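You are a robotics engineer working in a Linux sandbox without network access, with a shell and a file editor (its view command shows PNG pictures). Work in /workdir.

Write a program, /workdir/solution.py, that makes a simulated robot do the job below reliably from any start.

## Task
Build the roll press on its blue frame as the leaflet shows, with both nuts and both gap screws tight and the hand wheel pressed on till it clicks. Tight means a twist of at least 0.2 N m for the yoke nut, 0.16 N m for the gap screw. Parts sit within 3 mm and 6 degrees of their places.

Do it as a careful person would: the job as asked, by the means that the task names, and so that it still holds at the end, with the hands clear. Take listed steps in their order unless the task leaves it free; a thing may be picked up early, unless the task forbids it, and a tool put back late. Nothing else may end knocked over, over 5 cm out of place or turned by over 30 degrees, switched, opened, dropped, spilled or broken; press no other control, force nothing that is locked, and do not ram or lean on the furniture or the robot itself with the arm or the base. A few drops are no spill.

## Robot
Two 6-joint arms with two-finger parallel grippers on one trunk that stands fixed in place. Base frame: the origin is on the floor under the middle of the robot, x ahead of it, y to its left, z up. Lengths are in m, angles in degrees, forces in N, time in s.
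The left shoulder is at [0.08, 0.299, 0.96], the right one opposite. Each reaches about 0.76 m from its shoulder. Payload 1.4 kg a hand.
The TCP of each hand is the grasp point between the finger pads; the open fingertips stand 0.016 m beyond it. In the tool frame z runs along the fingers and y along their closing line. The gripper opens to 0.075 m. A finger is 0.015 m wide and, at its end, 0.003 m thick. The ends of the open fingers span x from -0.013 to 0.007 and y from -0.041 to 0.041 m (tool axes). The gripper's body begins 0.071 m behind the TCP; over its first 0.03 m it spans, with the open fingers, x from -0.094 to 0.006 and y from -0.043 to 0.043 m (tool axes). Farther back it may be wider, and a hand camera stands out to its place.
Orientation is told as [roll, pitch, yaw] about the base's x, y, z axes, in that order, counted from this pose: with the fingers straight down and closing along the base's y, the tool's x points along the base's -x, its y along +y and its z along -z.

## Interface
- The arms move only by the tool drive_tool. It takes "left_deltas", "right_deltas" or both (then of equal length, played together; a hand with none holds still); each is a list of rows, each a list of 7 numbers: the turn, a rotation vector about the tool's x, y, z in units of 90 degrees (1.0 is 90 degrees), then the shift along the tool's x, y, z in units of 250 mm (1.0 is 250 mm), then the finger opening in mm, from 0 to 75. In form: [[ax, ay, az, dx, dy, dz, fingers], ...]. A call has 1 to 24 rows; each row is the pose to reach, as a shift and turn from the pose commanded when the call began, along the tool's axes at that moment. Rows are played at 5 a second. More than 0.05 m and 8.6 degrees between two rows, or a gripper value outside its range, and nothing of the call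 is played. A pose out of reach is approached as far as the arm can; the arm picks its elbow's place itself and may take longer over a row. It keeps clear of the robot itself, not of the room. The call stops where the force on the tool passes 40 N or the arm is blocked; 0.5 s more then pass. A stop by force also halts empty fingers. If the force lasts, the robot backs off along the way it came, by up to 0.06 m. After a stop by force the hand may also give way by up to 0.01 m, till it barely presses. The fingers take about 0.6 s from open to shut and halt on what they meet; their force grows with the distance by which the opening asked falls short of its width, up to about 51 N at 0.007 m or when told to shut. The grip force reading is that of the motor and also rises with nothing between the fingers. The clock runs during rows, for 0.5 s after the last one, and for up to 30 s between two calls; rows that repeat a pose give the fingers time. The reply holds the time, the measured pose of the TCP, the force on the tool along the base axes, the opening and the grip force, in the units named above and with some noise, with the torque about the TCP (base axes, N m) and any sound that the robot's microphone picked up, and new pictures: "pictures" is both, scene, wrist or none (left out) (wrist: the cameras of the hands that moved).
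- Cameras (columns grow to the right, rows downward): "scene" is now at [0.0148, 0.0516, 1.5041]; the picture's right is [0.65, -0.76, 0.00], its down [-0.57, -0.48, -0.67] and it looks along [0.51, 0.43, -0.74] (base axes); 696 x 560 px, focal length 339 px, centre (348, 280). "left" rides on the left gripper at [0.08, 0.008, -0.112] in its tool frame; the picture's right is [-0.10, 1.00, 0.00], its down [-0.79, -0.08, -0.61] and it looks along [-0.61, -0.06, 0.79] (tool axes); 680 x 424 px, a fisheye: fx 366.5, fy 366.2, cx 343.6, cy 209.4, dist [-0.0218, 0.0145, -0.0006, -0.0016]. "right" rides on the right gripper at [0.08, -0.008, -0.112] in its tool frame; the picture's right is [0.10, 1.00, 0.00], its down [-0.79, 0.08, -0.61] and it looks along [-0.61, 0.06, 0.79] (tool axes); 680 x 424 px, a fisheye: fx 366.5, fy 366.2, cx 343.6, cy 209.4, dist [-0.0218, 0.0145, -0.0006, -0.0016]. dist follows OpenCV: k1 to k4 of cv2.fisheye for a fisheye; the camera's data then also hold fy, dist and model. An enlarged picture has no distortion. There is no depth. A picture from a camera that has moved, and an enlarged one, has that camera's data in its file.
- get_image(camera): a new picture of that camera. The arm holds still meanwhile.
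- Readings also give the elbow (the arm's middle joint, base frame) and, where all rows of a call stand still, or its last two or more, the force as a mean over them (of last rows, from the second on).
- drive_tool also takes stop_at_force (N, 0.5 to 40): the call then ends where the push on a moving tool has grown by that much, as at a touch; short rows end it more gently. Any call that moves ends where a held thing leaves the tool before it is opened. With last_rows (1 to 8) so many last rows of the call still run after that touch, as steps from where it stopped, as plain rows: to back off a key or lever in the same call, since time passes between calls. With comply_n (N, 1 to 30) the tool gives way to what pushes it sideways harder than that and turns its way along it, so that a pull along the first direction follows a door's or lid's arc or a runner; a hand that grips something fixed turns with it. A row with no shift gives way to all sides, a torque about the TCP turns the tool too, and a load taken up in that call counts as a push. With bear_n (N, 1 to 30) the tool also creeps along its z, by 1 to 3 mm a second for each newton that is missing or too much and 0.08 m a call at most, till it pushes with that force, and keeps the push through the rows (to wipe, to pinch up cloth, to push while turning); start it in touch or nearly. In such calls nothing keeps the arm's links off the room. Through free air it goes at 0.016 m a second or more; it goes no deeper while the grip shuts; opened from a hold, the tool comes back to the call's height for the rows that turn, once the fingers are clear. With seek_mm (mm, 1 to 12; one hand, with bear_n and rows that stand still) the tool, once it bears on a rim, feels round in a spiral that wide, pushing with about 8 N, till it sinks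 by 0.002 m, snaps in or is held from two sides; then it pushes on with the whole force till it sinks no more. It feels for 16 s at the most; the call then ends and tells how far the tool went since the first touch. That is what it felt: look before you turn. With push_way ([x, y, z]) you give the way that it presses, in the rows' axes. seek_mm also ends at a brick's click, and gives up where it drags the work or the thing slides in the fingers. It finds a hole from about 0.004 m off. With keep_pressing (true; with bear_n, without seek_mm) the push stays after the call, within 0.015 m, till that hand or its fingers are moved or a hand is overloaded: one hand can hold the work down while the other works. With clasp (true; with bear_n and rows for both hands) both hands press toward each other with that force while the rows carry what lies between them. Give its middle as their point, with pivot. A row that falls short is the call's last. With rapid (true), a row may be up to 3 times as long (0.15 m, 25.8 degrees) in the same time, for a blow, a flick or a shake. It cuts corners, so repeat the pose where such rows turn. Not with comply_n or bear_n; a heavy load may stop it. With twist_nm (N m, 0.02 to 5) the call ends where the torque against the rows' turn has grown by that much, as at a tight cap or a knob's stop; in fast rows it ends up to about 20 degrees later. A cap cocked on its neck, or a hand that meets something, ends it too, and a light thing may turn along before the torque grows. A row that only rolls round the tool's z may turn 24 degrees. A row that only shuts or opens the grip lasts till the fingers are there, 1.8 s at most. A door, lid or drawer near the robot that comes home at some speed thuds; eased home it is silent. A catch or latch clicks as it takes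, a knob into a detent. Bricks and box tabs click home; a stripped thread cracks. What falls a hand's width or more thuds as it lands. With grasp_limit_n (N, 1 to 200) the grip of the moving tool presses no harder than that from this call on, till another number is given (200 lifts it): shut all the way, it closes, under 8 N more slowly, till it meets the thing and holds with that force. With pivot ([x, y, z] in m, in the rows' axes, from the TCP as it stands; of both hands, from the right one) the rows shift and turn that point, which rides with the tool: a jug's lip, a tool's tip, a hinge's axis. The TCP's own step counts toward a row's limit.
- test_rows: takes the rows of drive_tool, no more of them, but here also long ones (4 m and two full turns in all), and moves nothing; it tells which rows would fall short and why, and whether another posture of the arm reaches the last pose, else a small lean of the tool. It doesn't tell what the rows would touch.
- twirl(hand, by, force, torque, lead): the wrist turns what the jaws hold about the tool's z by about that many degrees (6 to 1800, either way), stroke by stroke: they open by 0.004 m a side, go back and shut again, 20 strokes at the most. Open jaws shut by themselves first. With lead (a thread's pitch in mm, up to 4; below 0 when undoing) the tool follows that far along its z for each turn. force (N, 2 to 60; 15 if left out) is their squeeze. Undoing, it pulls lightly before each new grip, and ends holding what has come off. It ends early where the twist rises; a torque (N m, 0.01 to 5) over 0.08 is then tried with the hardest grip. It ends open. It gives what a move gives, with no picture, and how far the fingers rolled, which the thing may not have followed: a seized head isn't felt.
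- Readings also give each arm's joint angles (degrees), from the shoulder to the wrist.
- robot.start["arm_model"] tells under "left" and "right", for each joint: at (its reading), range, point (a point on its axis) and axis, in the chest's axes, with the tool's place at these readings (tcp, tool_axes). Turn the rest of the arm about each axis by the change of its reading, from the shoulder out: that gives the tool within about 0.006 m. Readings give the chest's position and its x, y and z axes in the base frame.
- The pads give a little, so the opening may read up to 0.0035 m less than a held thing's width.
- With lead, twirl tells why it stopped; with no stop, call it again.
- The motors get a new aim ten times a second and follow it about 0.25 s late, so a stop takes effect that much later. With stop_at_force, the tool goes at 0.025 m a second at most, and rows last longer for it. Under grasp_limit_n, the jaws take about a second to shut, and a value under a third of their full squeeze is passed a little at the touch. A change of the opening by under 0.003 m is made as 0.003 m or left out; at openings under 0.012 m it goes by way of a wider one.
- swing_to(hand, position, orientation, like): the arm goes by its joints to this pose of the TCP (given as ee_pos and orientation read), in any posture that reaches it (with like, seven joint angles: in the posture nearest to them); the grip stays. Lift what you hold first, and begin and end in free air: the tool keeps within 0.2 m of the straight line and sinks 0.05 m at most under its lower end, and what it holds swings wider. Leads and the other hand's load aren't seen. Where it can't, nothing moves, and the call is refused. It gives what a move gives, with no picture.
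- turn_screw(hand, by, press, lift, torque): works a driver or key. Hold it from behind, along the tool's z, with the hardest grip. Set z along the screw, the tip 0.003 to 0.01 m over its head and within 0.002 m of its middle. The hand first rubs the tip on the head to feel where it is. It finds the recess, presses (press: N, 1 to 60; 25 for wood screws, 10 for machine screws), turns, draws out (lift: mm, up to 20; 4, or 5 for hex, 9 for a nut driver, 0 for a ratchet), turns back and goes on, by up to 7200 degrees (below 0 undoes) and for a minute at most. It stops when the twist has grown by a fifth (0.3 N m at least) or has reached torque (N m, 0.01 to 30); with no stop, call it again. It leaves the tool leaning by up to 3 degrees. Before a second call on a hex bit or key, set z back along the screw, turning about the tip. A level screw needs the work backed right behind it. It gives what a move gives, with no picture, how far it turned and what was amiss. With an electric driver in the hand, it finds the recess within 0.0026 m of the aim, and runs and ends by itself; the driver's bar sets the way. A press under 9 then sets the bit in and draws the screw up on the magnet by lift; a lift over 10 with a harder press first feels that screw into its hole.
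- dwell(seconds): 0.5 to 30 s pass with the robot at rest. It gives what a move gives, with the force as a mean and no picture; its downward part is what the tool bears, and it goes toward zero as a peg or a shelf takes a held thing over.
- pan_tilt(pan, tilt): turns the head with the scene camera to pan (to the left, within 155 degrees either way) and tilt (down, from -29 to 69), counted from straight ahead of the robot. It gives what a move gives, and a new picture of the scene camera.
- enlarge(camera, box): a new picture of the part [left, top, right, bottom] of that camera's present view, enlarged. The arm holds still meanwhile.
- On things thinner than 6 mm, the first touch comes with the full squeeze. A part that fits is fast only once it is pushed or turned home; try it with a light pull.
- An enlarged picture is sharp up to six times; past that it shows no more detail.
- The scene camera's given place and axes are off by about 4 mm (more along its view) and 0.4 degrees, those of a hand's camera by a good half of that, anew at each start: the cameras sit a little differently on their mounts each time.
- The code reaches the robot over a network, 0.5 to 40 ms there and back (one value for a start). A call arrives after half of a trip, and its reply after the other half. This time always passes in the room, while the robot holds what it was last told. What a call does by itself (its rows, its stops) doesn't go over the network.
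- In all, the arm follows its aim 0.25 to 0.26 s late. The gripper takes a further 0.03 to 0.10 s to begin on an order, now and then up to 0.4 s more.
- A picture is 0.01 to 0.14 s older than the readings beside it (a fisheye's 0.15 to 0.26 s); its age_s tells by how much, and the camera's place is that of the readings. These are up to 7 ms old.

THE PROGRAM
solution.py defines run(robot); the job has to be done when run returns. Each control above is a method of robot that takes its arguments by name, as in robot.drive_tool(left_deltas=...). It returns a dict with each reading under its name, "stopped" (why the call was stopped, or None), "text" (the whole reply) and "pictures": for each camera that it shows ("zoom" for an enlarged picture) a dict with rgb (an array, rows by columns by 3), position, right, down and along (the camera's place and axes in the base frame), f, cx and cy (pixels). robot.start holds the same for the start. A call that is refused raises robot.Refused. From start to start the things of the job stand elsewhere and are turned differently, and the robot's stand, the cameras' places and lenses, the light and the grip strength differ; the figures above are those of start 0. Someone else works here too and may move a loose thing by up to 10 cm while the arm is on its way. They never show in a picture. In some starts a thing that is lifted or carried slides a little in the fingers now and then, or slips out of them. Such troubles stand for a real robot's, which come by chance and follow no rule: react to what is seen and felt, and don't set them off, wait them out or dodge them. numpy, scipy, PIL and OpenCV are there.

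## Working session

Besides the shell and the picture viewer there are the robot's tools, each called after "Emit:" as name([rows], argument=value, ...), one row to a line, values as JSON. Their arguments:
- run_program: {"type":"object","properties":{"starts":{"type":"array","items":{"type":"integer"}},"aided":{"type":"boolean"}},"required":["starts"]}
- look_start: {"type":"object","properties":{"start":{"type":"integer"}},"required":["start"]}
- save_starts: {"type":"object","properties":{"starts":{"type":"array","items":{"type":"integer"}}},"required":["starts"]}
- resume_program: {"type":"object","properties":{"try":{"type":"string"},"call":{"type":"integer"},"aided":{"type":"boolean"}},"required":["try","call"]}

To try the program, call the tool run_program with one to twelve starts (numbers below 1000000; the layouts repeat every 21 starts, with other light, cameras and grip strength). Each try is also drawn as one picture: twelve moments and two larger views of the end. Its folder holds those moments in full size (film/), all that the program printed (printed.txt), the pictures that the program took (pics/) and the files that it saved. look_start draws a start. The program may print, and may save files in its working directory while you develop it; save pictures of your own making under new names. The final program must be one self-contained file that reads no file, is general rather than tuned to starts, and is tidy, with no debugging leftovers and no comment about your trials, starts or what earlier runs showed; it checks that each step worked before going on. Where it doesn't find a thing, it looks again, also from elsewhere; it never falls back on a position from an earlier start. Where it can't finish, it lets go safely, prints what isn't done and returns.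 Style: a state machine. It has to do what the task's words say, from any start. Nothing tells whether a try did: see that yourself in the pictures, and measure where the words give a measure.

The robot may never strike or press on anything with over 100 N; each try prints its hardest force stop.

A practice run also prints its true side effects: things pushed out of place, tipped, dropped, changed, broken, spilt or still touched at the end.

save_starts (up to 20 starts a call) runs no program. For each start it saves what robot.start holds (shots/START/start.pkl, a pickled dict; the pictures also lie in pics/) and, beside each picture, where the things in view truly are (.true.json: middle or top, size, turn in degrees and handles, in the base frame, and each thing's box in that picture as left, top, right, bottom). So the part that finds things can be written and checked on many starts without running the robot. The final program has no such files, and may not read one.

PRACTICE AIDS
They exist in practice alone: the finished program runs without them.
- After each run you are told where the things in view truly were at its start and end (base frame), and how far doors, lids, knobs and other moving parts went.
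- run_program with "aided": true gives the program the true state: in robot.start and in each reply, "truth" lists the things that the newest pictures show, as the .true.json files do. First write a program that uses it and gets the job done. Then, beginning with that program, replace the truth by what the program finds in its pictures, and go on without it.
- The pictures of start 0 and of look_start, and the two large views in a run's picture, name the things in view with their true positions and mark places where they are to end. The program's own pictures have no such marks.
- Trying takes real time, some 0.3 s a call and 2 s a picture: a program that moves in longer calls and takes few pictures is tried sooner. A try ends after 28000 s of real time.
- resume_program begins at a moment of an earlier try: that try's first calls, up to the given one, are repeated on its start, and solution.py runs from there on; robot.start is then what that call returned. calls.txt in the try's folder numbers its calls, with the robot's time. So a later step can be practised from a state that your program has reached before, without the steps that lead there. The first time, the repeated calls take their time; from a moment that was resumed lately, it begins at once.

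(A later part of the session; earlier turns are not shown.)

```bash
cd /workdir && cat src/a_geom.py src/b_shape.py src/c_models.py
```

```text
from functools import lru_cache

import cv2
import numpy as np
from scipy.spatial.transform import Rotation

MM = 0.001
DEG = np.pi / 180
EX, EY, EZ = np.eye(3)


# ---------------------------------------------------------------- poses

def unit(v):
    v = np.asarray(v, float)
    return v / np.maximum(np.linalg.norm(v, axis=-1, keepdims=True), 1e-12)


def norm(v):
    return float(np.linalg.norm(v))


def rot(v):
    return cv2.Rodrigues(np.array(v, float))[0]


def rotvec(R):
    return Rotation.from_matrix(R).as_rotvec()


def pose(p=(0, 0, 0), R=None):
    T = np.eye(4)
    T[:3, 3] = p
    if R is not None:
        T[:3, :3] = R
    return T


def inv(T):
    return pose(-T[:3, :3].T @ T[:3, 3], T[:3, :3].T)


def apply(T, P):
    return np.asarray(P, float) @ T[:3, :3].T + T[:3, 3]


def step_pose(T, d):
    """T moved by the shift d[:3] and the turn d[3:], both in its own axes."""
    return T @ pose(d[:3], rot(d[3:]))


def pose_step(A, B):
    """The step that takes A to B."""
    D = inv(A) @ B
    return np.r_[D[:3, 3], rotvec(D[:3, :3])]


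def blend(A, B, s):
    return step_pose(A, s * pose_step(A, B))


def shifted(T, v):
    return pose(v) @ T


def turned(T, point, turn):
    """T turned by the rotation vector `turn` about a line through `point`."""
    return pose(point, rot(turn)) @ pose(-np.asarray(point)) @ T


def heading(T):
    return float(np.arctan2(T[1, 0] - T[0, 1], T[0, 0] + T[1, 1]))


def wrap(a, period=2 * np.pi):
    return (a + period / 2) % period - period / 2


def skew(v):
    return np.array([[0, -v[2], v[1]], [v[2], 0, -v[0]], [-v[1], v[0], 0.0]])
# ---------------------------------------------------------------- shapes

COLOURS = ["blue", "bronze", "yellow", "red", "white", "black", "green", "steel"]
FREE = -1  # owner of an edge that is kept although it lies on a solid: the rim of a hole


class Shape:
    """A union of convex solids, given in mm, with sample points on their edges."""

    def __init__(self, spacing):
        self.spacing = spacing
        self.solids = []
        self.rows = []
        self.corners = []
        self.wires = []

    def _count(self, length):
        return max(1, int(length / self.spacing + 0.513))

    def _sample(self, P, T, n1, n2, radius, colour, tube=0, owner=None):
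        """Edge points between two faces, or (tube) points on the axis of a cylinder, for one of its sides."""
        n = len(P)
        full = [np.broadcast_to(np.asarray(a, float), (n, 3)) for a in (P, T, n1, n2)]
        tail = [radius, COLOURS.index(colour), tube, len(self.solids) if owner is None else owner]
        self.rows.append(np.hstack(full + [np.broadcast_to(tail, (n, 4))]))

    def edge(self, a, b, n1, n2, radius, colour, owner=None):
        a, b = np.asarray(a, float), np.asarray(b, float)
        length = norm(b - a)
        along = (b - a) / length
        trim = min(0.2 * length, 0.5 + radius)
        n = self._count(length)
        s = trim + (length - 2 * trim) * (np.arange(n) + 0.5) / n
        inward = radius * (n1 + n2) / (1 + n1 @ n2)
        self._sample(a + s[:, None] * along - inward, along, n1, n2, radius, colour, 0, owner)

    def hull(self, low, high, colour, radius=0.0, edges=True):
        """The convex solid between two polygons whose corners correspond."""
        low, high = np.asarray(low, float), np.asarray(high, float)
        middle = (low.mean(0) + high.mean(0)) / 2
        n = len(low)

        def face(a, b, c):
            normal = unit(np.cross(b - a, c - a))
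            return normal if normal @ (a - middle) > 0 else -normal

        caps = [face(*low[:3]), face(*high[:3])]
        sides = [face(low[i], low[(i + 1) % n], high[i]) for i in range(n)]
        for i in range(n if edges else 0):
            j = (i + 1) % n
            self.edge(low[i], low[j], caps[0], sides[i], radius, colour)
            self.edge(high[i], high[j], caps[1], sides[i], radius, colour)
            self.edge(low[i], high[i], sides[i - 1], sides[i], radius, colour)
        normals = np.array(caps + sides)
        corners = np.vstack([low, high])
        self.solids.append((normals, (corners @ normals.T).max(0)))
        self.corners.append(corners)
        self.wires += [*zip(low, high), *zip(corners, np.vstack([np.roll(low, 1, 0), np.roll(high, 1, 0)]))]

    def prism(self, outline, z0, z1, colour, radius=0.0, edges=True, axes=(0, 1, 2)):
        ends = []
        for z in (z0, z1):
            P = np.zeros((len(outline), 3))
            P[:, list(axes)] = np.c_[outline, np.full(len(outline), z)]
            ends.append(P)
        self.hull(*ends, colour, radius, edges)

    def box(self, x, y, z, colour, radius=0.0, edges=True):
        outline = [(x[0], y[0]), (x[1], y[0]), (x[1], y[1]), (x[0], y[1])]
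        self.prism(outline, min(z), max(z), colour, radius, edges)

    def ring(self, centre, axis, r, cap, side, colour, arc=(0, 360), owner=None):
        """A circular edge between faces whose normals are given as (outward, axial)."""
        axis = np.asarray(axis, float)
        u = np.roll(np.abs(axis), 1)
        v = np.cross(np.abs(axis), u)
        n = max(6, self._count(1.3 * r * (arc[1] - arc[0]) * DEG))
        a = (arc[0] + (arc[1] - arc[0]) * (np.arange(n) + 0.5) / n)[:, None] * DEG
        out = np.cos(a) * u + np.sin(a) * v
        normals = [unit(k[0] * out + k[1] * axis) for k in (cap, side)]
        self._sample(centre + r * out, np.cross(axis, out), *normals, 0.0, colour, 0, owner)

    def rod(self, base, axis, length, r, colour, chamfer=(0, 0), edges=True):
        """A cylinder from `base` along one of the axes, with chamfered ends."""
        base, axis = np.asarray(base, float), np.asarray(axis, float)
        if edges:
            for at, c, sign in ((0, chamfer[0], -1), (length, chamfer[1], 1)):
                self.ring(base + at * axis, axis, r - c, (0, sign), (1, sign * (c > 0)), colour)
                if c > 0:
                    self.ring(base + (at - sign * c) * axis, axis, r, (1, sign), (1, 0), colour)
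            n = self._count(length)
            s = chamfer[0] + (length - sum(chamfer)) * (np.arange(n) + 0.5) / n
            for side in (-1, 1):
                self._sample(base + s[:, None] * axis, axis, axis, axis, r, colour, side)
        u = np.roll(np.abs(axis), 1)
        a = np.arange(12)[:, None] * 30 * DEG
        rim = (r - 0.3 * max(chamfer)) * (np.cos(a) * u + np.sin(a) * np.cross(axis, u))
        self.hull(base + rim, base + length * axis + rim, colour, edges=False)

    def star(self, base, axis, length, r, notch, lobes, colour):
        """A disc with a zigzag rim."""
        base, axis = np.asarray(base, float), np.asarray(axis, float)
        u = np.roll(np.abs(axis), 1)
        k = np.arange(2 * lobes)[:, None]
        rim = (r - notch * (k % 2)) * (np.cos(k * np.pi / lobes) * u + np.sin(k * np.pi / lobes) * np.cross(axis, u))
        sides = unit(np.cross(np.roll(rim, -1, 0) - rim, axis))
        for i, (a, b) in enumerate(zip(base + rim, base + np.roll(rim, -1, 0))):
            self.edge(a, b, -axis, sides[i], 0, colour, FREE)
            self.edge(a + length * axis, b + length * axis, axis, sides[i], 0, colour, FREE)
            if i % 2 == 0:
                self.edge(a, a + length * axis, sides[i - 1], sides[i], 0, colour, FREE)
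        core = rim[::2] * (1 - 0.8 * notch / r)
        self.hull(base + core, base + length * axis + core, colour, edges=False)

    def done(self):
        """Convert to metres and drop the samples that lie on or in another solid."""
        self.normals = np.vstack([n for n, _ in self.solids])
        self.offsets = np.concatenate([d for _, d in self.solids]) * MM
        self.first = np.cumsum([0] + [len(d) for _, d in self.solids[:-1]])
        self.corners = [c * MM for c in self.corners]
        self.cloud = np.vstack(self.corners)
        self.skin = np.vstack([np.linspace(a, b, 2 + int(norm(b - a) / 4)) for a, b in self.wires]) * MM
        self.low, self.high = self.cloud.min(0), self.cloud.max(0)
        self.middle = (self.low + self.high) / 2
        self.size = np.linalg.norm(self.cloud - self.middle, axis=1).max()
        rows = np.vstack(self.rows) if self.rows else np.zeros((0, 16))
        rows[:, :3] *= MM
        rows[:, 12] *= MM
        depth = self.depths(rows[:, :3] + rows[:, 12:13] * unit(rows[:, 6:9] + rows[:, 9:12]) * (rows[:, 14:15] == 0))
        own = rows[:, 15].astype(int)[:, None] == np.arange(len(self.solids))
        rows = rows[(np.where(own, 1, depth).min(1) > 0.11 * MM) | (rows[:, 14] != 0) | (rows[:, 15] == FREE)]
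        self.P, self.T, self.n1, self.n2 = (rows[:, i:i + 3] for i in (0, 3, 6, 9))
        self.radius, self.colour, self.tube = rows[:, 12], rows[:, 13].astype(int), rows[:, 14]
        return self

    def depths(self, P):
        """For each point and solid: about how far outside the point lies (below 0: inside)."""
        if len(P) == 0:
            return np.zeros((0, len(self.solids)))
        return np.maximum.reduceat(P @ self.normals.T - self.offsets, self.first, axis=1)

    def distance(self, P, cap):
        """About how far the nearest of the points lies outside, up to `cap`."""
        near = ((P > self.low - cap) & (P < self.high + cap)).all(1)
        return self.depths(P[near]).min(initial=cap)

    def crossings(self, eye, P, grow):
        """Where the rays from `eye` (0) through the points (1) enter each solid; inf if they miss."""
        slope = (P - eye) @ self.normals.T
        room = self.offsets + grow - self.normals @ eye
        t = room / np.where(np.abs(slope) < 1e-12, 1e-12, slope)
        enter = np.maximum.reduceat(np.where(slope < 0, t, 0), self.first, axis=1)
        leave = np.minimum.reduceat(np.where(slope < 0, np.inf, t), self.first, axis=1)
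        return np.where(enter < leave, enter, np.inf)

    def hides(self, eye, P, grow):
        return self.crossings(eye, P, grow).min(1) < 1

    def outline(self, eye):
        """The edge points seen from `eye`: place, tangent, outward normal, colour, and whether on a contour."""
        view = unit(eye - self.P)
        f1, f2 = (self.n1 * view).sum(1), (self.n2 * view).sum(1)
        tube = self.tube != 0
        contour = tube | ((f1 > 0) != (f2 > 0))
        crease = ~tube & (f1 > 0.12) & (f2 > 0.12)
        side = unit(np.cross(self.T, view))
        sign = np.where(tube, self.tube, np.sign((side * (self.n1 + self.n2)).sum(1)))
        side *= sign[:, None]
        toward = eye - self.P
        toward -= self.T * (toward * self.T).sum(1)[:, None]
        lean = np.clip(self.radius / np.maximum(np.linalg.norm(toward, axis=1), 1e-6), 0, 1)[:, None]
        out = np.where(contour[:, None], side * np.sqrt(1 - lean ** 2) + unit(toward) * lean, unit(self.n1 + self.n2))
        P = self.P + self.radius[:, None] * out
        index = np.flatnonzero(contour | crease)
        probe = P[index] + 0.45 * MM * out[index] + 0.3 * MM * view[index]
        probe += (0.45 * self.radius[index] * ~tube[index])[:, None] * out[index]
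        index = index[~self.hides(eye, probe, -0.1 * MM)]
        return P[index], self.T[index], side[index], self.colour[index], contour[index], index
# ---------------------------------------------------------------- the press and its parts
# Frame axes: x from its front to its back, y toward the gears, z up from the bench. Sizes in mm.

STAND_Y, STUD_X, BLOCK_X = 66.0, 25.6, 46.0
SILL_TOP, POST_TOP, STUD_TOP, PIN_TOP, BLOCK_TOP, PEG_TOP = 31.1, 105.5, 127.4, 116.5, 35.3, 44.9
HALF_HIGH, DOUBLE_HIGH, YOKE_HIGH, NUT_HIGH, SCREW_HIGH, KNOB_FOOT = 18.0, 34.3, 12.0, 18.0, 53.0, 39.3
SHAFT_END, HUB_END = 102.0, 32.8


def mirrored(a, b):
    return [(a, b), (-b, -a)]


def polygon(n, r, centre=(0, 0)):
    a = np.arange(n) * 2 * np.pi / n
    return np.c_[np.cos(a), np.sin(a)] * r + centre


def frame_shape():
    s = Shape(2.5)
    s.box((-69.2, 69.2), (-104.7, 104.7), (0, 12.9), "blue", 1.9)
    for y in mirrored(57, 75):
        s.box((-36, 36), y, (12.9, SILL_TOP), "blue", 1.8)
        for x in mirrored(15.3, 36):
            s.box(x, y, (SILL_TOP, POST_TOP), "blue", 2.6)
    for x in mirrored(35.8, 56.2):
        s.box(x, (-22, 22), (12.9, BLOCK_TOP), "blue", 2.9)
    for i in (-1, 1):
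        for j in (-1, 1):
            top, r, chamfer = (PIN_TOP, 3.85, 1.6) if i == j else (STUD_TOP, 3.78, 1.05)
            s.rod((i * STUD_X, j * STAND_Y, POST_TOP), EZ, top - POST_TOP, r, "steel", (0, chamfer))
            s.rod((i * BLOCK_X, j * 11, BLOCK_TOP), EZ, PEG_TOP - BLOCK_TOP, 2.9, "steel", (0, 0.6))
            s.prism(polygon(6, 7, (i * 58, j * 93)), 12.9, 18.8, "steel")
    return s


def bearing_shape(high, groove_up, groove_down):
    s = Shape(1.2)
    a, w, g = 14.95, 12.5, 7.4
    s.box((-g, g), (-w, w), (g * groove_down, high - g * groove_up), "bronze", edges=False)
    for x in mirrored(g, a):
        s.box(x, (-w, w), (0, high), "bronze", edges=False)
    for z, up, grooved, arc in ((high, 1, groove_up, (100, 260)), (0, -1, groove_down, (-80, 80))):
        for i in (-1, 1):
            s.edge((i * a, -9, z), (i * a, 9, z), up * EZ, i * EX, 0.2, "bronze", FREE)
            for x in mirrored(8, 14.5) if grooved else [(-14.5, 14.5)]:
                s.edge((x[0], i * w, z), (x[1], i * w, z), up * EZ, i * EY, 0.6, "bronze", FREE)
            if grooved:
                s.edge((i * g, -12, z), (i * g, 12, z), up * EZ, -i * EX, 0, "bronze", FREE)
                s.ring(np.array([0, i * w, z]), EY, g + 0.2, (0, i), (-1, 0), "bronze", arc, FREE)
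    for x in mirrored(a, 19.7):
        for y in mirrored(9.55, w):
            s.box(x, y, (0.1, high - 0.1), "bronze", 0.25)
    return s.done()


def roll_shape(long_end):
    s = Shape(1.6)
    s.rod((0, -35, 0), EY, 70, 16.4, "steel")
    for i in (-1, 1):
        s.rod((0, i * 35, 0), i * EY, 17.7, 9, "steel")
        s.rod((0, i * 52.7, 0), i * EY, 28.3, 6.8, "steel")
    s.rod((0, 81, 0), EY, 9, 17.9, "black")
    if long_end:
        s.rod((0, -81, 0), -EY, SHAFT_END - 81, 6, "steel", (0, 1))
    return s.done()


def shaft_shape():
    s = Shape(1.0)
    s.rod((0, -86, 0), -EY, SHAFT_END - 86, 6, "steel", (0, 1))
    return s.done()


def add_yoke(s, z):
    x, c = 35.9, 3.1
    for a, b in mirrored(54, 78):
        outline = [(-x, a + c), (c - x, a), (x - c, a), (x, a + c), (x, b - c), (x - c, b), (c - x, b), (-x, b - c)]
        s.prism(outline, z, z + YOKE_HIGH, "yellow", 0.8)
    s.box((-12.2, 12.2), (-54, 54), (z, z + YOKE_HIGH), "yellow", 0.8)
    return s


def nut_shape():
    s = Shape(0.8)
    s.rod((0, 0, 0), EZ, 6, 7.6, "bronze", (0.4, 0))
    s.rod((0, 0, 6), EZ, NUT_HIGH - 6, 11.6, "bronze")
    s.ring(np.array([0, 0, NUT_HIGH]), EZ, 4.5, (0, 1), (-1, 0), "bronze", owner=FREE)
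    return s.done()


def screw_shape():
    s = Shape(1.2)
    s.rod((0, 0, 0), EZ, KNOB_FOOT, 3.9, "steel", (0.8, 0))
    s.star((0, 0, KNOB_FOOT), EZ, SCREW_HIGH - KNOB_FOOT, 15.6, 1.65, 12, "red")
    return s.done()


def table_shape():
    s = Shape(1.5)
    s.box((-10, 10), (-20, 20), (0, 27.8), "white", 0.1)
    s.box((-20.9, 20.9), (-27, 27), (27.8, 30.8), "white", 0.2)
    for y in mirrored(24, 27):
        s.box((-20.9, 20.9), y, (30.8, 36.8), "white", 0.2)
    return s.done()


def wheel_shape():
    s = Shape(1.5)
    s.star((0, 0, 0), EY, 14, 31.2, 3, 14, "black")
    s.rod((0, 14, 0), EY, HUB_END - 14, 12, "black")
    s.rod((0, 0, 0), -EY, 1.6, 10, "steel")
    return s.done()


def block_shape(*boxes):
    s = Shape(3.0)
    for box in boxes:
        s.box(*box, "green", edges=False)
    return s.done()


FRAME, YOKED, SHAFT = frame_shape().done(), add_yoke(frame_shape(), POST_TOP).done(), shaft_shape()
SHAPES = {"lower half": bearing_shape(HALF_HIGH, True, False), "upper half": bearing_shape(HALF_HIGH, False, True),
          "double": bearing_shape(DOUBLE_HIGH, True, True), "lower roll": roll_shape(False),
          "upper roll": roll_shape(True), "yoke": add_yoke(Shape(1.8), 0).done(), "nut": nut_shape(), "screw": screw_shape(),
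          "table": table_shape(), "wheel": wheel_shape()}
# The green stands, about the spot on the bench under the part that they hold.
RACK = block_shape(((-36, 36), (-55, 55), (0, 5)), *[((-36, 36), y, (5, 23)) for y in mirrored(38, 50)],
                   *[(x, y, (23, 35)) for x in mirrored(10, 36) for y in mirrored(38, 50)])
STANDS = {"lower roll": RACK, "upper roll": RACK, "screw": block_shape(((-19, 19), (-19, 19), (0, 26))),
          "wheel": block_shape(((-28, 28), (-20, 34), (0, 4)), ((-27, 27), (-7, 21), (4, 18)))}
LEAFLET = block_shape(((160, 320), (-200, 290), (0, 280)))  # the room that it may take up behind the frame
CHEST = block_shape(((-175, 175), (-435, 435), (840, 905)))  # in the robot's base frame

# Cross sections of a finger in tool axes: z, x from and to, inner and outer face beyond the half opening.
FINGER = [(16, -5, 6.8, 0, 3), (0, -20, 6.8, 0.4, 7.5), (-38, -58, 6.8, 2, 19.5), (-54, -95, 6.8, 3, 25), (-62, -95, 6.8, 3, 25.6)]


def hand_shape(hand, opening, with_camera=True):
    """The gripper in tool axes, for an opening in m."""
    return gripper_shape(hand, round(opening / MM) / 2, with_camera)


@lru_cache(maxsize=None)
def gripper_shape(hand, h, with_camera):
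    s = Shape(3.0)
    for i in (-1, 1):
        cuts = [[(x, i * (h + y), z) for x, y in ((x0, y0), (x1, y0), (x1, y1), (x0, y1))] for z, x0, x1, y0, y1 in FINGER]
        for a, b in zip(cuts, cuts[1:]):
            s.hull(a, b, "black", edges=False)
    s.box((-95, 6.8), (-44, 44), (-88, -62), "black", edges=False)
    s.box((-93, -15), (-29, 29), (-150, -88), "black", edges=False)
    s.box((-82, -6), (-38, 38), (-215, -150), "black", edges=False)
    if with_camera:
        y = 7.5 * SIDE[hand]
        s.box((-15, 75), (y - 5, y + 5), (-129, -119), "black", edges=False)
        s.prism(polygon(4, 16, (83, -124)), y - 12, y + 12, "black", edges=False, axes=(0, 2, 1))
    return s.done()
```

```bash
cd /workdir && cat src/d_vision.py src/e_arm.py
```

```text
# ---------------------------------------------------------------- pictures

class View:
    """A picture with its camera; `T` is the camera's pose in whatever frame the caller works in."""

    def __init__(self, picture, T=None):
        self.rgb = np.ascontiguousarray(picture["rgb"])
        axes = np.array([picture[k] for k in ("right", "down", "along")], float).T
        self.told = pose(picture["position"], Rotation.from_matrix(axes).as_matrix())
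        self.T = self.told if T is None else T
        self.f = np.array([picture["f"], picture.get("fy", picture["f"])], float)
        self.centre = np.array([picture["cx"], picture["cy"]], float) - 0.5
        self.dist = picture.get("dist")
        self.extent = np.array(self.rgb.shape[1::-1])
        self.cache = {}

    def at(self, T):
        other = View.__new__(View)
        other.__dict__.update(self.__dict__, T=T)
        return other

    def project(self, P):
        C = apply(inv(self.T), P)
        if self.dist is None:
            return C[..., :2] / np.maximum(C[..., 2:], 1e-3) * self.f + self.centre
        r = np.maximum(np.linalg.norm(C[..., :2], axis=-1, keepdims=True), 1e-9)
        a = np.arctan2(r, C[..., 2:])
        bent = a * np.polyval(np.r_[np.asarray(self.dist)[::-1], 1], np.minimum(a, 1.4) ** 2)
        return C[..., :2] / r * bent * self.f + self.centre

    def rays(self, uv):
        xy = (np.asarray(uv, float) - self.centre) / self.f
        if self.dist is None:
            return unit(np.concatenate([xy, np.ones_like(xy[..., :1])], -1)) @ self.T[:3, :3].T
        bent = np.maximum(np.linalg.norm(xy, axis=-1, keepdims=True), 1e-9)
        a = bent
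        for _ in range(5):
            a = bent / np.polyval(np.r_[np.asarray(self.dist)[::-1], 1], a ** 2)
        return np.concatenate([xy / bent * np.sin(a), np.cos(a)], -1) @ self.T[:3, :3].T

    def on_level(self, uv, z):
        d = self.rays(uv)
        return self.T[:3, 3] + d * (z - self.T[2, 3]) / np.minimum(d[..., 2:], -1e-3)

    def inside(self, uv, margin=0):
        return ((uv >= margin) & (uv <= self.extent - 1 - margin)).all(-1)

    def smooth(self, blur):
        if blur not in self.cache:
            self.cache[blur] = cv2.GaussianBlur(self.rgb.astype(np.float32), (0, 0), blur)
        return self.cache[blur]


def sample(image, uv):
    flat = uv.reshape(len(uv), -1, 2).astype(np.float32)
    values = cv2.remap(image, flat, None, cv2.INTER_LINEAR, borderMode=cv2.BORDER_REPLICATE)
    return values.reshape(uv.shape[:-1] + image.shape[2:])


def ramp(x, low, high):
    return np.clip((x - low) / (high - low), 0, 1)


def likeness(rgb, colour):
    """How much each pixel looks like the named material, from 0 to 1."""
    r, g, b = np.moveaxis(rgb, -1, 0)
    total = r + g + b + 20
    if colour == "blue":
        return ramp((b - 0.65 * r - 0.35 * g) / total, 0.09, 0.17)
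    if colour == "bronze":
        return ramp((r - b) / total, 0.09, 0.17) * ramp(g / (r + 5), 0.33, 0.43)
    if colour == "yellow":
        return ramp((g - b) / total, 0.13, 0.23) * ramp((r - g) / total, -0.04, 0.0)
    if colour == "red":
        return ramp((r - 1.7 * g) / total, 0.03, 0.13) * ramp((g - b) / total, 0.14, 0.09)
    if colour == "green":
        return ramp((g - 0.75 * r - 0.25 * b) / total, 0.05, 0.1) * ramp((g - b) / total, -0.01, 0.02)
    grey = ramp((np.maximum(np.maximum(r, g), b) - np.minimum(np.minimum(r, g), b)) / total, 0.16, 0.1)
    if colour == "grey":
        return grey
    if colour == "white":
        return grey * ramp(total, 200, 300)
    if colour == "black":
        return grey * ramp(total, 300, 200)
    return np.ones_like(total)


MODEL_ERROR = 0.15 * MM  # how far the shapes may be from the real things


class Fit:
    """A fitted pose with its information matrix and the share of the outline that the pictures confirm."""

    def __init__(self, T, info, share=0.0, merit=0.0, count=0):
        self.T, self.info, self.share, self.merit, self.count = T, info, share, merit, count


def seen_edges(shape, T, view, blockers):
    """The shape's outline in a picture: points, pixels, outward normals, colours, contour flags."""
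    eye = view.T[:3, 3]
    P, along, side, colour, contour, index = shape.outline(apply(inv(T), eye))
    world = apply(T, P)
    uv = view.project(world)
    tangent = view.project(apply(T, P + 1e-4 * along)) - uv
    across = view.project(apply(T, P + 1e-4 * side)) - uv
    keep = view.inside(uv, 4) & (np.linalg.norm(tangent, axis=1) > 0.25 * np.linalg.norm(across, axis=1))
    for other, place, grow in blockers:
        if keep.any():
            back = inv(place)
            keep[keep] = ~other.hides(apply(back, eye), apply(back, world[keep]), grow)
    normal = unit(tangent[:, ::-1] * [1, -1])
    normal *= np.sign((normal * across).sum(1))[:, None]
    return P[keep], uv[keep], normal[keep], colour[keep], contour[keep], index[keep]


def edge_strength(view, uv, normal, colour, contour, reach):
    """The strength of a fitting edge at steps along each normal, and those steps in pixels."""
    pitch = max(0.5, reach / 12)
    steps = np.arange(-np.ceil(reach / pitch) - 4, np.ceil(reach / pitch) + 5) * pitch
    lanes = np.array([-1.5, 0, 1.5])[:, None, None] * max(1, pitch) * (normal[:, ::-1] * [1, -1])[:, None, None, :]
    where = uv[:, None, None, :] + lanes + steps[:, None] * normal[:, None, None, :]
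    profile = sample(view.smooth(0.7 if pitch < 1 else 1.5), where).mean(1)
    change = profile[:, 2:] - profile[:, :-2]
    grey = change.mean(-1, keepdims=True)
    level = profile[:, 1:-1].mean(-1) + 40
    strength = np.sqrt(3 * grey[..., 0] ** 2 + 4 * ((change - grey) ** 2).sum(-1)) / level / min(2 * pitch, 2.0)
    for c in np.unique(colour):
        rows = colour == c
        like = likeness(profile[rows], COLOURS[c])
        strength[rows, 3:-3] *= 0.1 + 0.9 * cv2.blur(like, (3, 1))[:, :-8]
    return strength[:, 3:-3], steps[4:-4]


def nearest_edges(view, uv, normal, colour, contour, reach):
    """For each point the offset of the likeliest edge along its normal, and a weight for it."""
    strength, steps = edge_strength(view, uv, normal, colour, contour, reach)
    mid = strength[:, 1:-1]
    peak = (mid >= strength[:, :-2]) & (mid > strength[:, 2:])
    merit = np.sqrt(mid) * peak * np.exp(-0.5 * (steps[1:-1] / (0.6 * reach)) ** 2)
    k = merit.argmax(1)
    rows = np.arange(len(k))
    a, b, c = (strength[rows, k + i] for i in range(3))
    offset = steps[k + 1] + (steps[1] - steps[0]) * np.clip(0.5 * (a - c) / np.minimum(a - 2 * b + c, -1e-9), -0.5, 0.5)
    weight = ramp(b, 0.03, 0.16) * peak[rows, k] * np.where(contour, 1.0, 0.25)
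    return offset, weight


def pixel_slopes(view, T, P, normal):
    """How the points move along their normals with a step of the pose."""
    uv = view.project(apply(T, P))
    J = np.stack([((view.project(apply(T, P + 1e-5 * e)) - uv) * normal).sum(1) * 1e5 for e in np.eye(3)], 1)
    return np.hstack([J, np.cross(P, J)])


def spread(shift_mm, turn_deg):
    """An information matrix from standard deviations."""
    return np.diag(np.r_[np.broadcast_to(shift_mm, 3) * MM, np.broadcast_to(turn_deg, 3) * DEG] ** -2.0)


def fit_pose(shape, T0, info0, views, blockers=(), reach=8.0, start=None):
    """Lay the shape's outline on the edges in the views, with the prior pose T0; reach is in pixels."""
    T = T0 if start is None else start
    reaches = [r for r in (32, 20, 13, 8, 5) if r < 0.8 * reach]
    for r in [reach] + reaches + [3.0, 2.5]:
        found = []
        for view in views:
            P, uv, normal, colour, contour, _ = seen_edges(shape, T, view, blockers)
            if len(P):
                offset, weight = nearest_edges(view, uv, normal, colour, contour, r)
                rough = np.hypot(1, MODEL_ERROR * view.f[0] / np.linalg.norm(apply(T, P) - view.T[:3, 3], axis=1))
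                found.append((pixel_slopes(view, T, P, normal), offset, weight, contour, rough))
        if not found:
            return Fit(T0, info0)
        J, offset, weight, contour, rough = (np.concatenate(x) for x in zip(*found))
        scale = np.maximum(0.6 * rough, r / 5)
        prior = pose_step(T0, T)
        d = np.zeros(6)
        for k in (2.5, 1.8, 1.3, 1.0, 1.0):
            w = weight / (1 + ((offset - J @ d) / (k * scale)) ** 2) ** 2 / (3 * scale) ** 2
            info = info0 + J.T @ (J * w[:, None])
            d = np.linalg.solve(info, J.T @ (w * offset) - info0 @ prior)
        T = step_pose(T, d)
    agree = np.minimum(weight * np.where(contour, 1, 4) * 1.5, 1) / (1 + ((offset - J @ d) / rough) ** 4)
    share = agree[contour].sum() / (contour.sum() + 5)
    return Fit(T, info, share, agree.sum() / (len(agree) + 10), int(agree[contour].sum()))


def coarse_maps(view, pitch):
    """The picture shrunk by `pitch`: its colours, and the direction and strength of its edges."""
    if ("coarse", pitch) not in view.cache:
        small = cv2.resize(view.smooth(0.7), None, fx=1 / pitch, fy=1 / pitch, interpolation=cv2.INTER_AREA)
        level = cv2.blur(small.mean(-1), (3, 3))[..., None] + 40
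        gx, gy = (cv2.Sobel(small, cv2.CV_32F, i, 1 - i) / level for i in (1, 0))
        doubled = cv2.GaussianBlur(np.dstack([(gx * gx - gy * gy).sum(-1), 2 * (gx * gy).sum(-1)]), (0, 0), 0.7)
        doubled /= np.linalg.norm(doubled, axis=-1, keepdims=True) + 0.15
        colours = np.dstack([likeness(small, colour) for colour in COLOURS])
        view.cache["coarse", pitch] = colours, doubled
    return view.cache["coarse", pitch]


def best_slide(view, things, blockers, reach, pitch, points=90):
    """The shift of the picture, in pixels, that lays the outlines of (shape, pose) best on its edges."""
    found = [seen_edges(shape, T, view, blockers) for shape, T in things]
    uv, normal, colour, contour = (np.concatenate([f[i] for f in found]) for i in (1, 2, 3, 4))
    if contour.sum() < 12:
        return np.zeros(2), 0.0
    pick = np.flatnonzero(contour)
    pick = pick[np.linspace(0, len(pick) - 1, min(points, len(pick))).astype(int)]
    pitch = max(1.0, round(2 * pitch) / 2)
    uv, normal, colour = (uv[pick] + 0.5) / pitch - 0.5, normal[pick], colour[pick, None]
    colours, doubled = coarse_maps(view, pitch)
    steps = np.arange(-int(reach / pitch), int(reach / pitch) + 1)
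    grid = np.stack(np.meshgrid(steps, steps), -1).reshape(-1, 2)

    def cells(offset):
        at = np.rint(uv + offset * normal).astype(int)[:, None] + grid
        return np.clip(at[..., 1], 0, len(colours) - 1), np.clip(at[..., 0], 0, colours.shape[1] - 1)

    wanted = np.c_[normal[:, 0] ** 2 - normal[:, 1] ** 2, 2 * normal[:, 0] * normal[:, 1]]
    edge = np.maximum((doubled[cells(0)] * wanted[:, None]).sum(-1), 0)
    inner, outer = (colours[cells(offset) + (colour,)] for offset in (-1.5, 2))
    merit = ((0.25 + 0.75 * inner) * edge * 0.7 + 0.3 * inner * (1 - outer)).mean(0)
    merit *= 1 - 0.05 * (grid ** 2).sum(1) / max(1, steps[-1] ** 2)
    return grid[merit.argmax()] * pitch, float(merit.max())


def slid(view, T, shift):
    """The pose T swung about the camera so that it appears shifted by so many pixels."""
    at = np.clip(view.project(T[:3, 3]), 0, view.extent)
    return turned(T, view.T[:3, 3], np.cross(view.rays(at), view.rays(at + shift)))


def search_pose(shape, T, info, view, blockers, search=0.0):
    """Fit a shape that may lie up to `search` metres beside the pose T, and nearer or farther as the prior allows."""
    ray = apply(T, shape.middle) - view.T[:3, 3]
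    scale = view.f[0] / norm(ray)
    fits = [fit_pose(shape, T, info, [view], blockers, 2 * MM * scale)]
    if search > 0:
        along = T[:3, :3].T @ unit(ray)
        step = 1.2 * MM * norm(ray) / shape.size
        count = int(np.clip(2.5 * np.sqrt(along @ np.linalg.inv(info)[:3, :3] @ along) / step, 0, 2) + 0.5)
        pitch = max(search / 16, 0.5 * MM) * scale
        for depth in np.arange(-count, count + 1) * step:
            start = shifted(T, depth * unit(ray))
            start = slid(view, start, best_slide(view, [(shape, start)], blockers, search * scale, pitch)[0])
            fits.append(fit_pose(shape, T, info, [view], blockers, max(3 * pitch, 0.05 * shape.size * scale), start))
    fit = max(fits, key=lambda f: f.merit - 0.004 * pose_step(T, f.T) @ info @ pose_step(T, f.T))
    replay(shape, T, info, view, blockers, search, fit)  # DEV
    return fit
# ---------------------------------------------------------------- arm geometry

SIDE = {"left": 1, "right": -1}
JOINT_RANGE = np.array([[-148, 173], [-88, 118], [2, 175], [-88, 88], [2, 178], [-118, 118]]) * DEG
UPPER_ARM, FOREARM, FOREARM_BEND = 0.264, float(np.hypot(0.245, 0.06)), float(np.arctan2(0.06, 0.245))
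TOOL_LEVEL = np.array([[0, 0, 1.0], [0, 1, 0], [-1, 0, 0]])
TOOL_DOWN = np.diag([-1.0, 1, -1])


def shoulder(hand):
    return np.array([0.06, 0.3 * SIDE[hand], 0.96])


def links(hand, q):
    """The frames of the six joints and of the tool, and the joints' axes."""
    s = SIDE[hand]
    chain = [(shoulder(hand), -s * EZ, q[0]), ((0.02, 0, 0), EY, q[1]), ((0, 0, 0.264), EY, q[2] - np.pi / 2),
             ((0.245, 0, 0.06), EY, q[3]), ((0.074, 0, 0), s * EZ, q[4] - np.pi / 2), ((0, 0, 0), -s * EX, q[5])]
    T, frames, axes = np.eye(4), [], []
    for p, axis, angle in chain:
        T = T @ pose(p, rot(axis * angle))
        frames.append(T)
        axes.append(T[:3, :3] @ axis)
    return frames + [T @ pose((0.1663, 0, -0.044), TOOL_LEVEL)], np.array(axes)


def forward(hand, q):
    return links(hand, q)[0][-1]


def jacobian(hand, q):
    frames, axes = links(hand, q)
    arms = frames[-1][:3, 3] - np.array([f[:3, 3] for f in frames[:-1]])
    return np.hstack([np.cross(axes, arms), axes]).T


def inverse(hand, T):
    """The joint angles for a tool pose, and the distance from shoulder to wrist that it takes."""
    s = SIDE[hand]
    wrist = apply(T, (-0.044, 0, -0.1663)) - shoulder(hand)
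    swing = np.arctan2(wrist[1], wrist[0])
    M = rot(-swing * EZ) @ T[:3, :3] @ TOOL_LEVEL.T
    pitch = np.arctan2(-M[2, 0], M[0, 0])
    u, v = np.hypot(*wrist[:2]) - 0.02 - 0.074 * np.cos(pitch), wrist[2] + 0.074 * np.sin(pitch)
    span = float(np.hypot(u, v))
    inner = np.arccos(np.clip((UPPER_ARM ** 2 + FOREARM ** 2 - span ** 2) / (2 * UPPER_ARM * FOREARM), -1, 1))
    lift = np.arctan2(u, v) - np.arccos(np.clip((UPPER_ARM ** 2 + span ** 2 - FOREARM ** 2) / (2 * UPPER_ARM * span), -1, 1))
    elbow = np.pi - inner + FOREARM_BEND
    q = [-s * swing, lift, elbow, pitch - lift - elbow + np.pi / 2,
         np.pi / 2 + s * np.arcsin(np.clip(M[1, 0], -1, 1)), -s * np.arctan2(-M[1, 2], M[1, 1])]
    return np.array(q), span


def tool_axes(tilt, bearing):
    """Fingers leaning by `tilt` from straight down toward the direction `bearing`, closing level."""
    return rot(bearing * EZ) @ rot(-tilt * EY) @ TOOL_DOWN


def read_pose(reply, hand):
    R = Rotation.from_euler("xyz", reply[hand + "_orientation"], degrees=True).as_matrix()
    return pose(reply[hand + "_ee_pos"], R @ TOOL_DOWN)


def told_orientation(T):
    return Rotation.from_matrix(T[:3, :3] @ TOOL_DOWN).as_euler("xyz", degrees=True).tolist()


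def read_joints(reply, hand):
    """The motor angles, sharpened by the finer readings of the tool's and the elbow's place."""
    told = np.delete(reply[hand + "_joint angles"], 2) * DEG
    T, q = read_pose(reply, hand), told.copy()
    for _ in range(2):
        frames, axes = links(hand, q)
        elbow = np.zeros((3, 6))
        for j in range(2):
            elbow[:, j] = np.cross(axes[j], frames[2][:3, 3] - frames[j][:3, 3])
        J = jacobian(hand, q)
        A = np.vstack([J[:3] / (0.07 * MM), J[3:] / (0.04 * DEG), elbow / (0.4 * MM), np.eye(6) / (0.04 * DEG)])
        b = np.r_[(T[:3, 3] - frames[-1][:3, 3]) / (0.07 * MM), rotvec(T[:3, :3] @ frames[-1][:3, :3].T) / (0.04 * DEG),
                  (reply[hand + "_elbow"] - frames[2][:3, 3]) / (0.4 * MM), (told - q) / (0.04 * DEG)]
        q = q + np.linalg.lstsq(A, b, rcond=None)[0]
    return q
```

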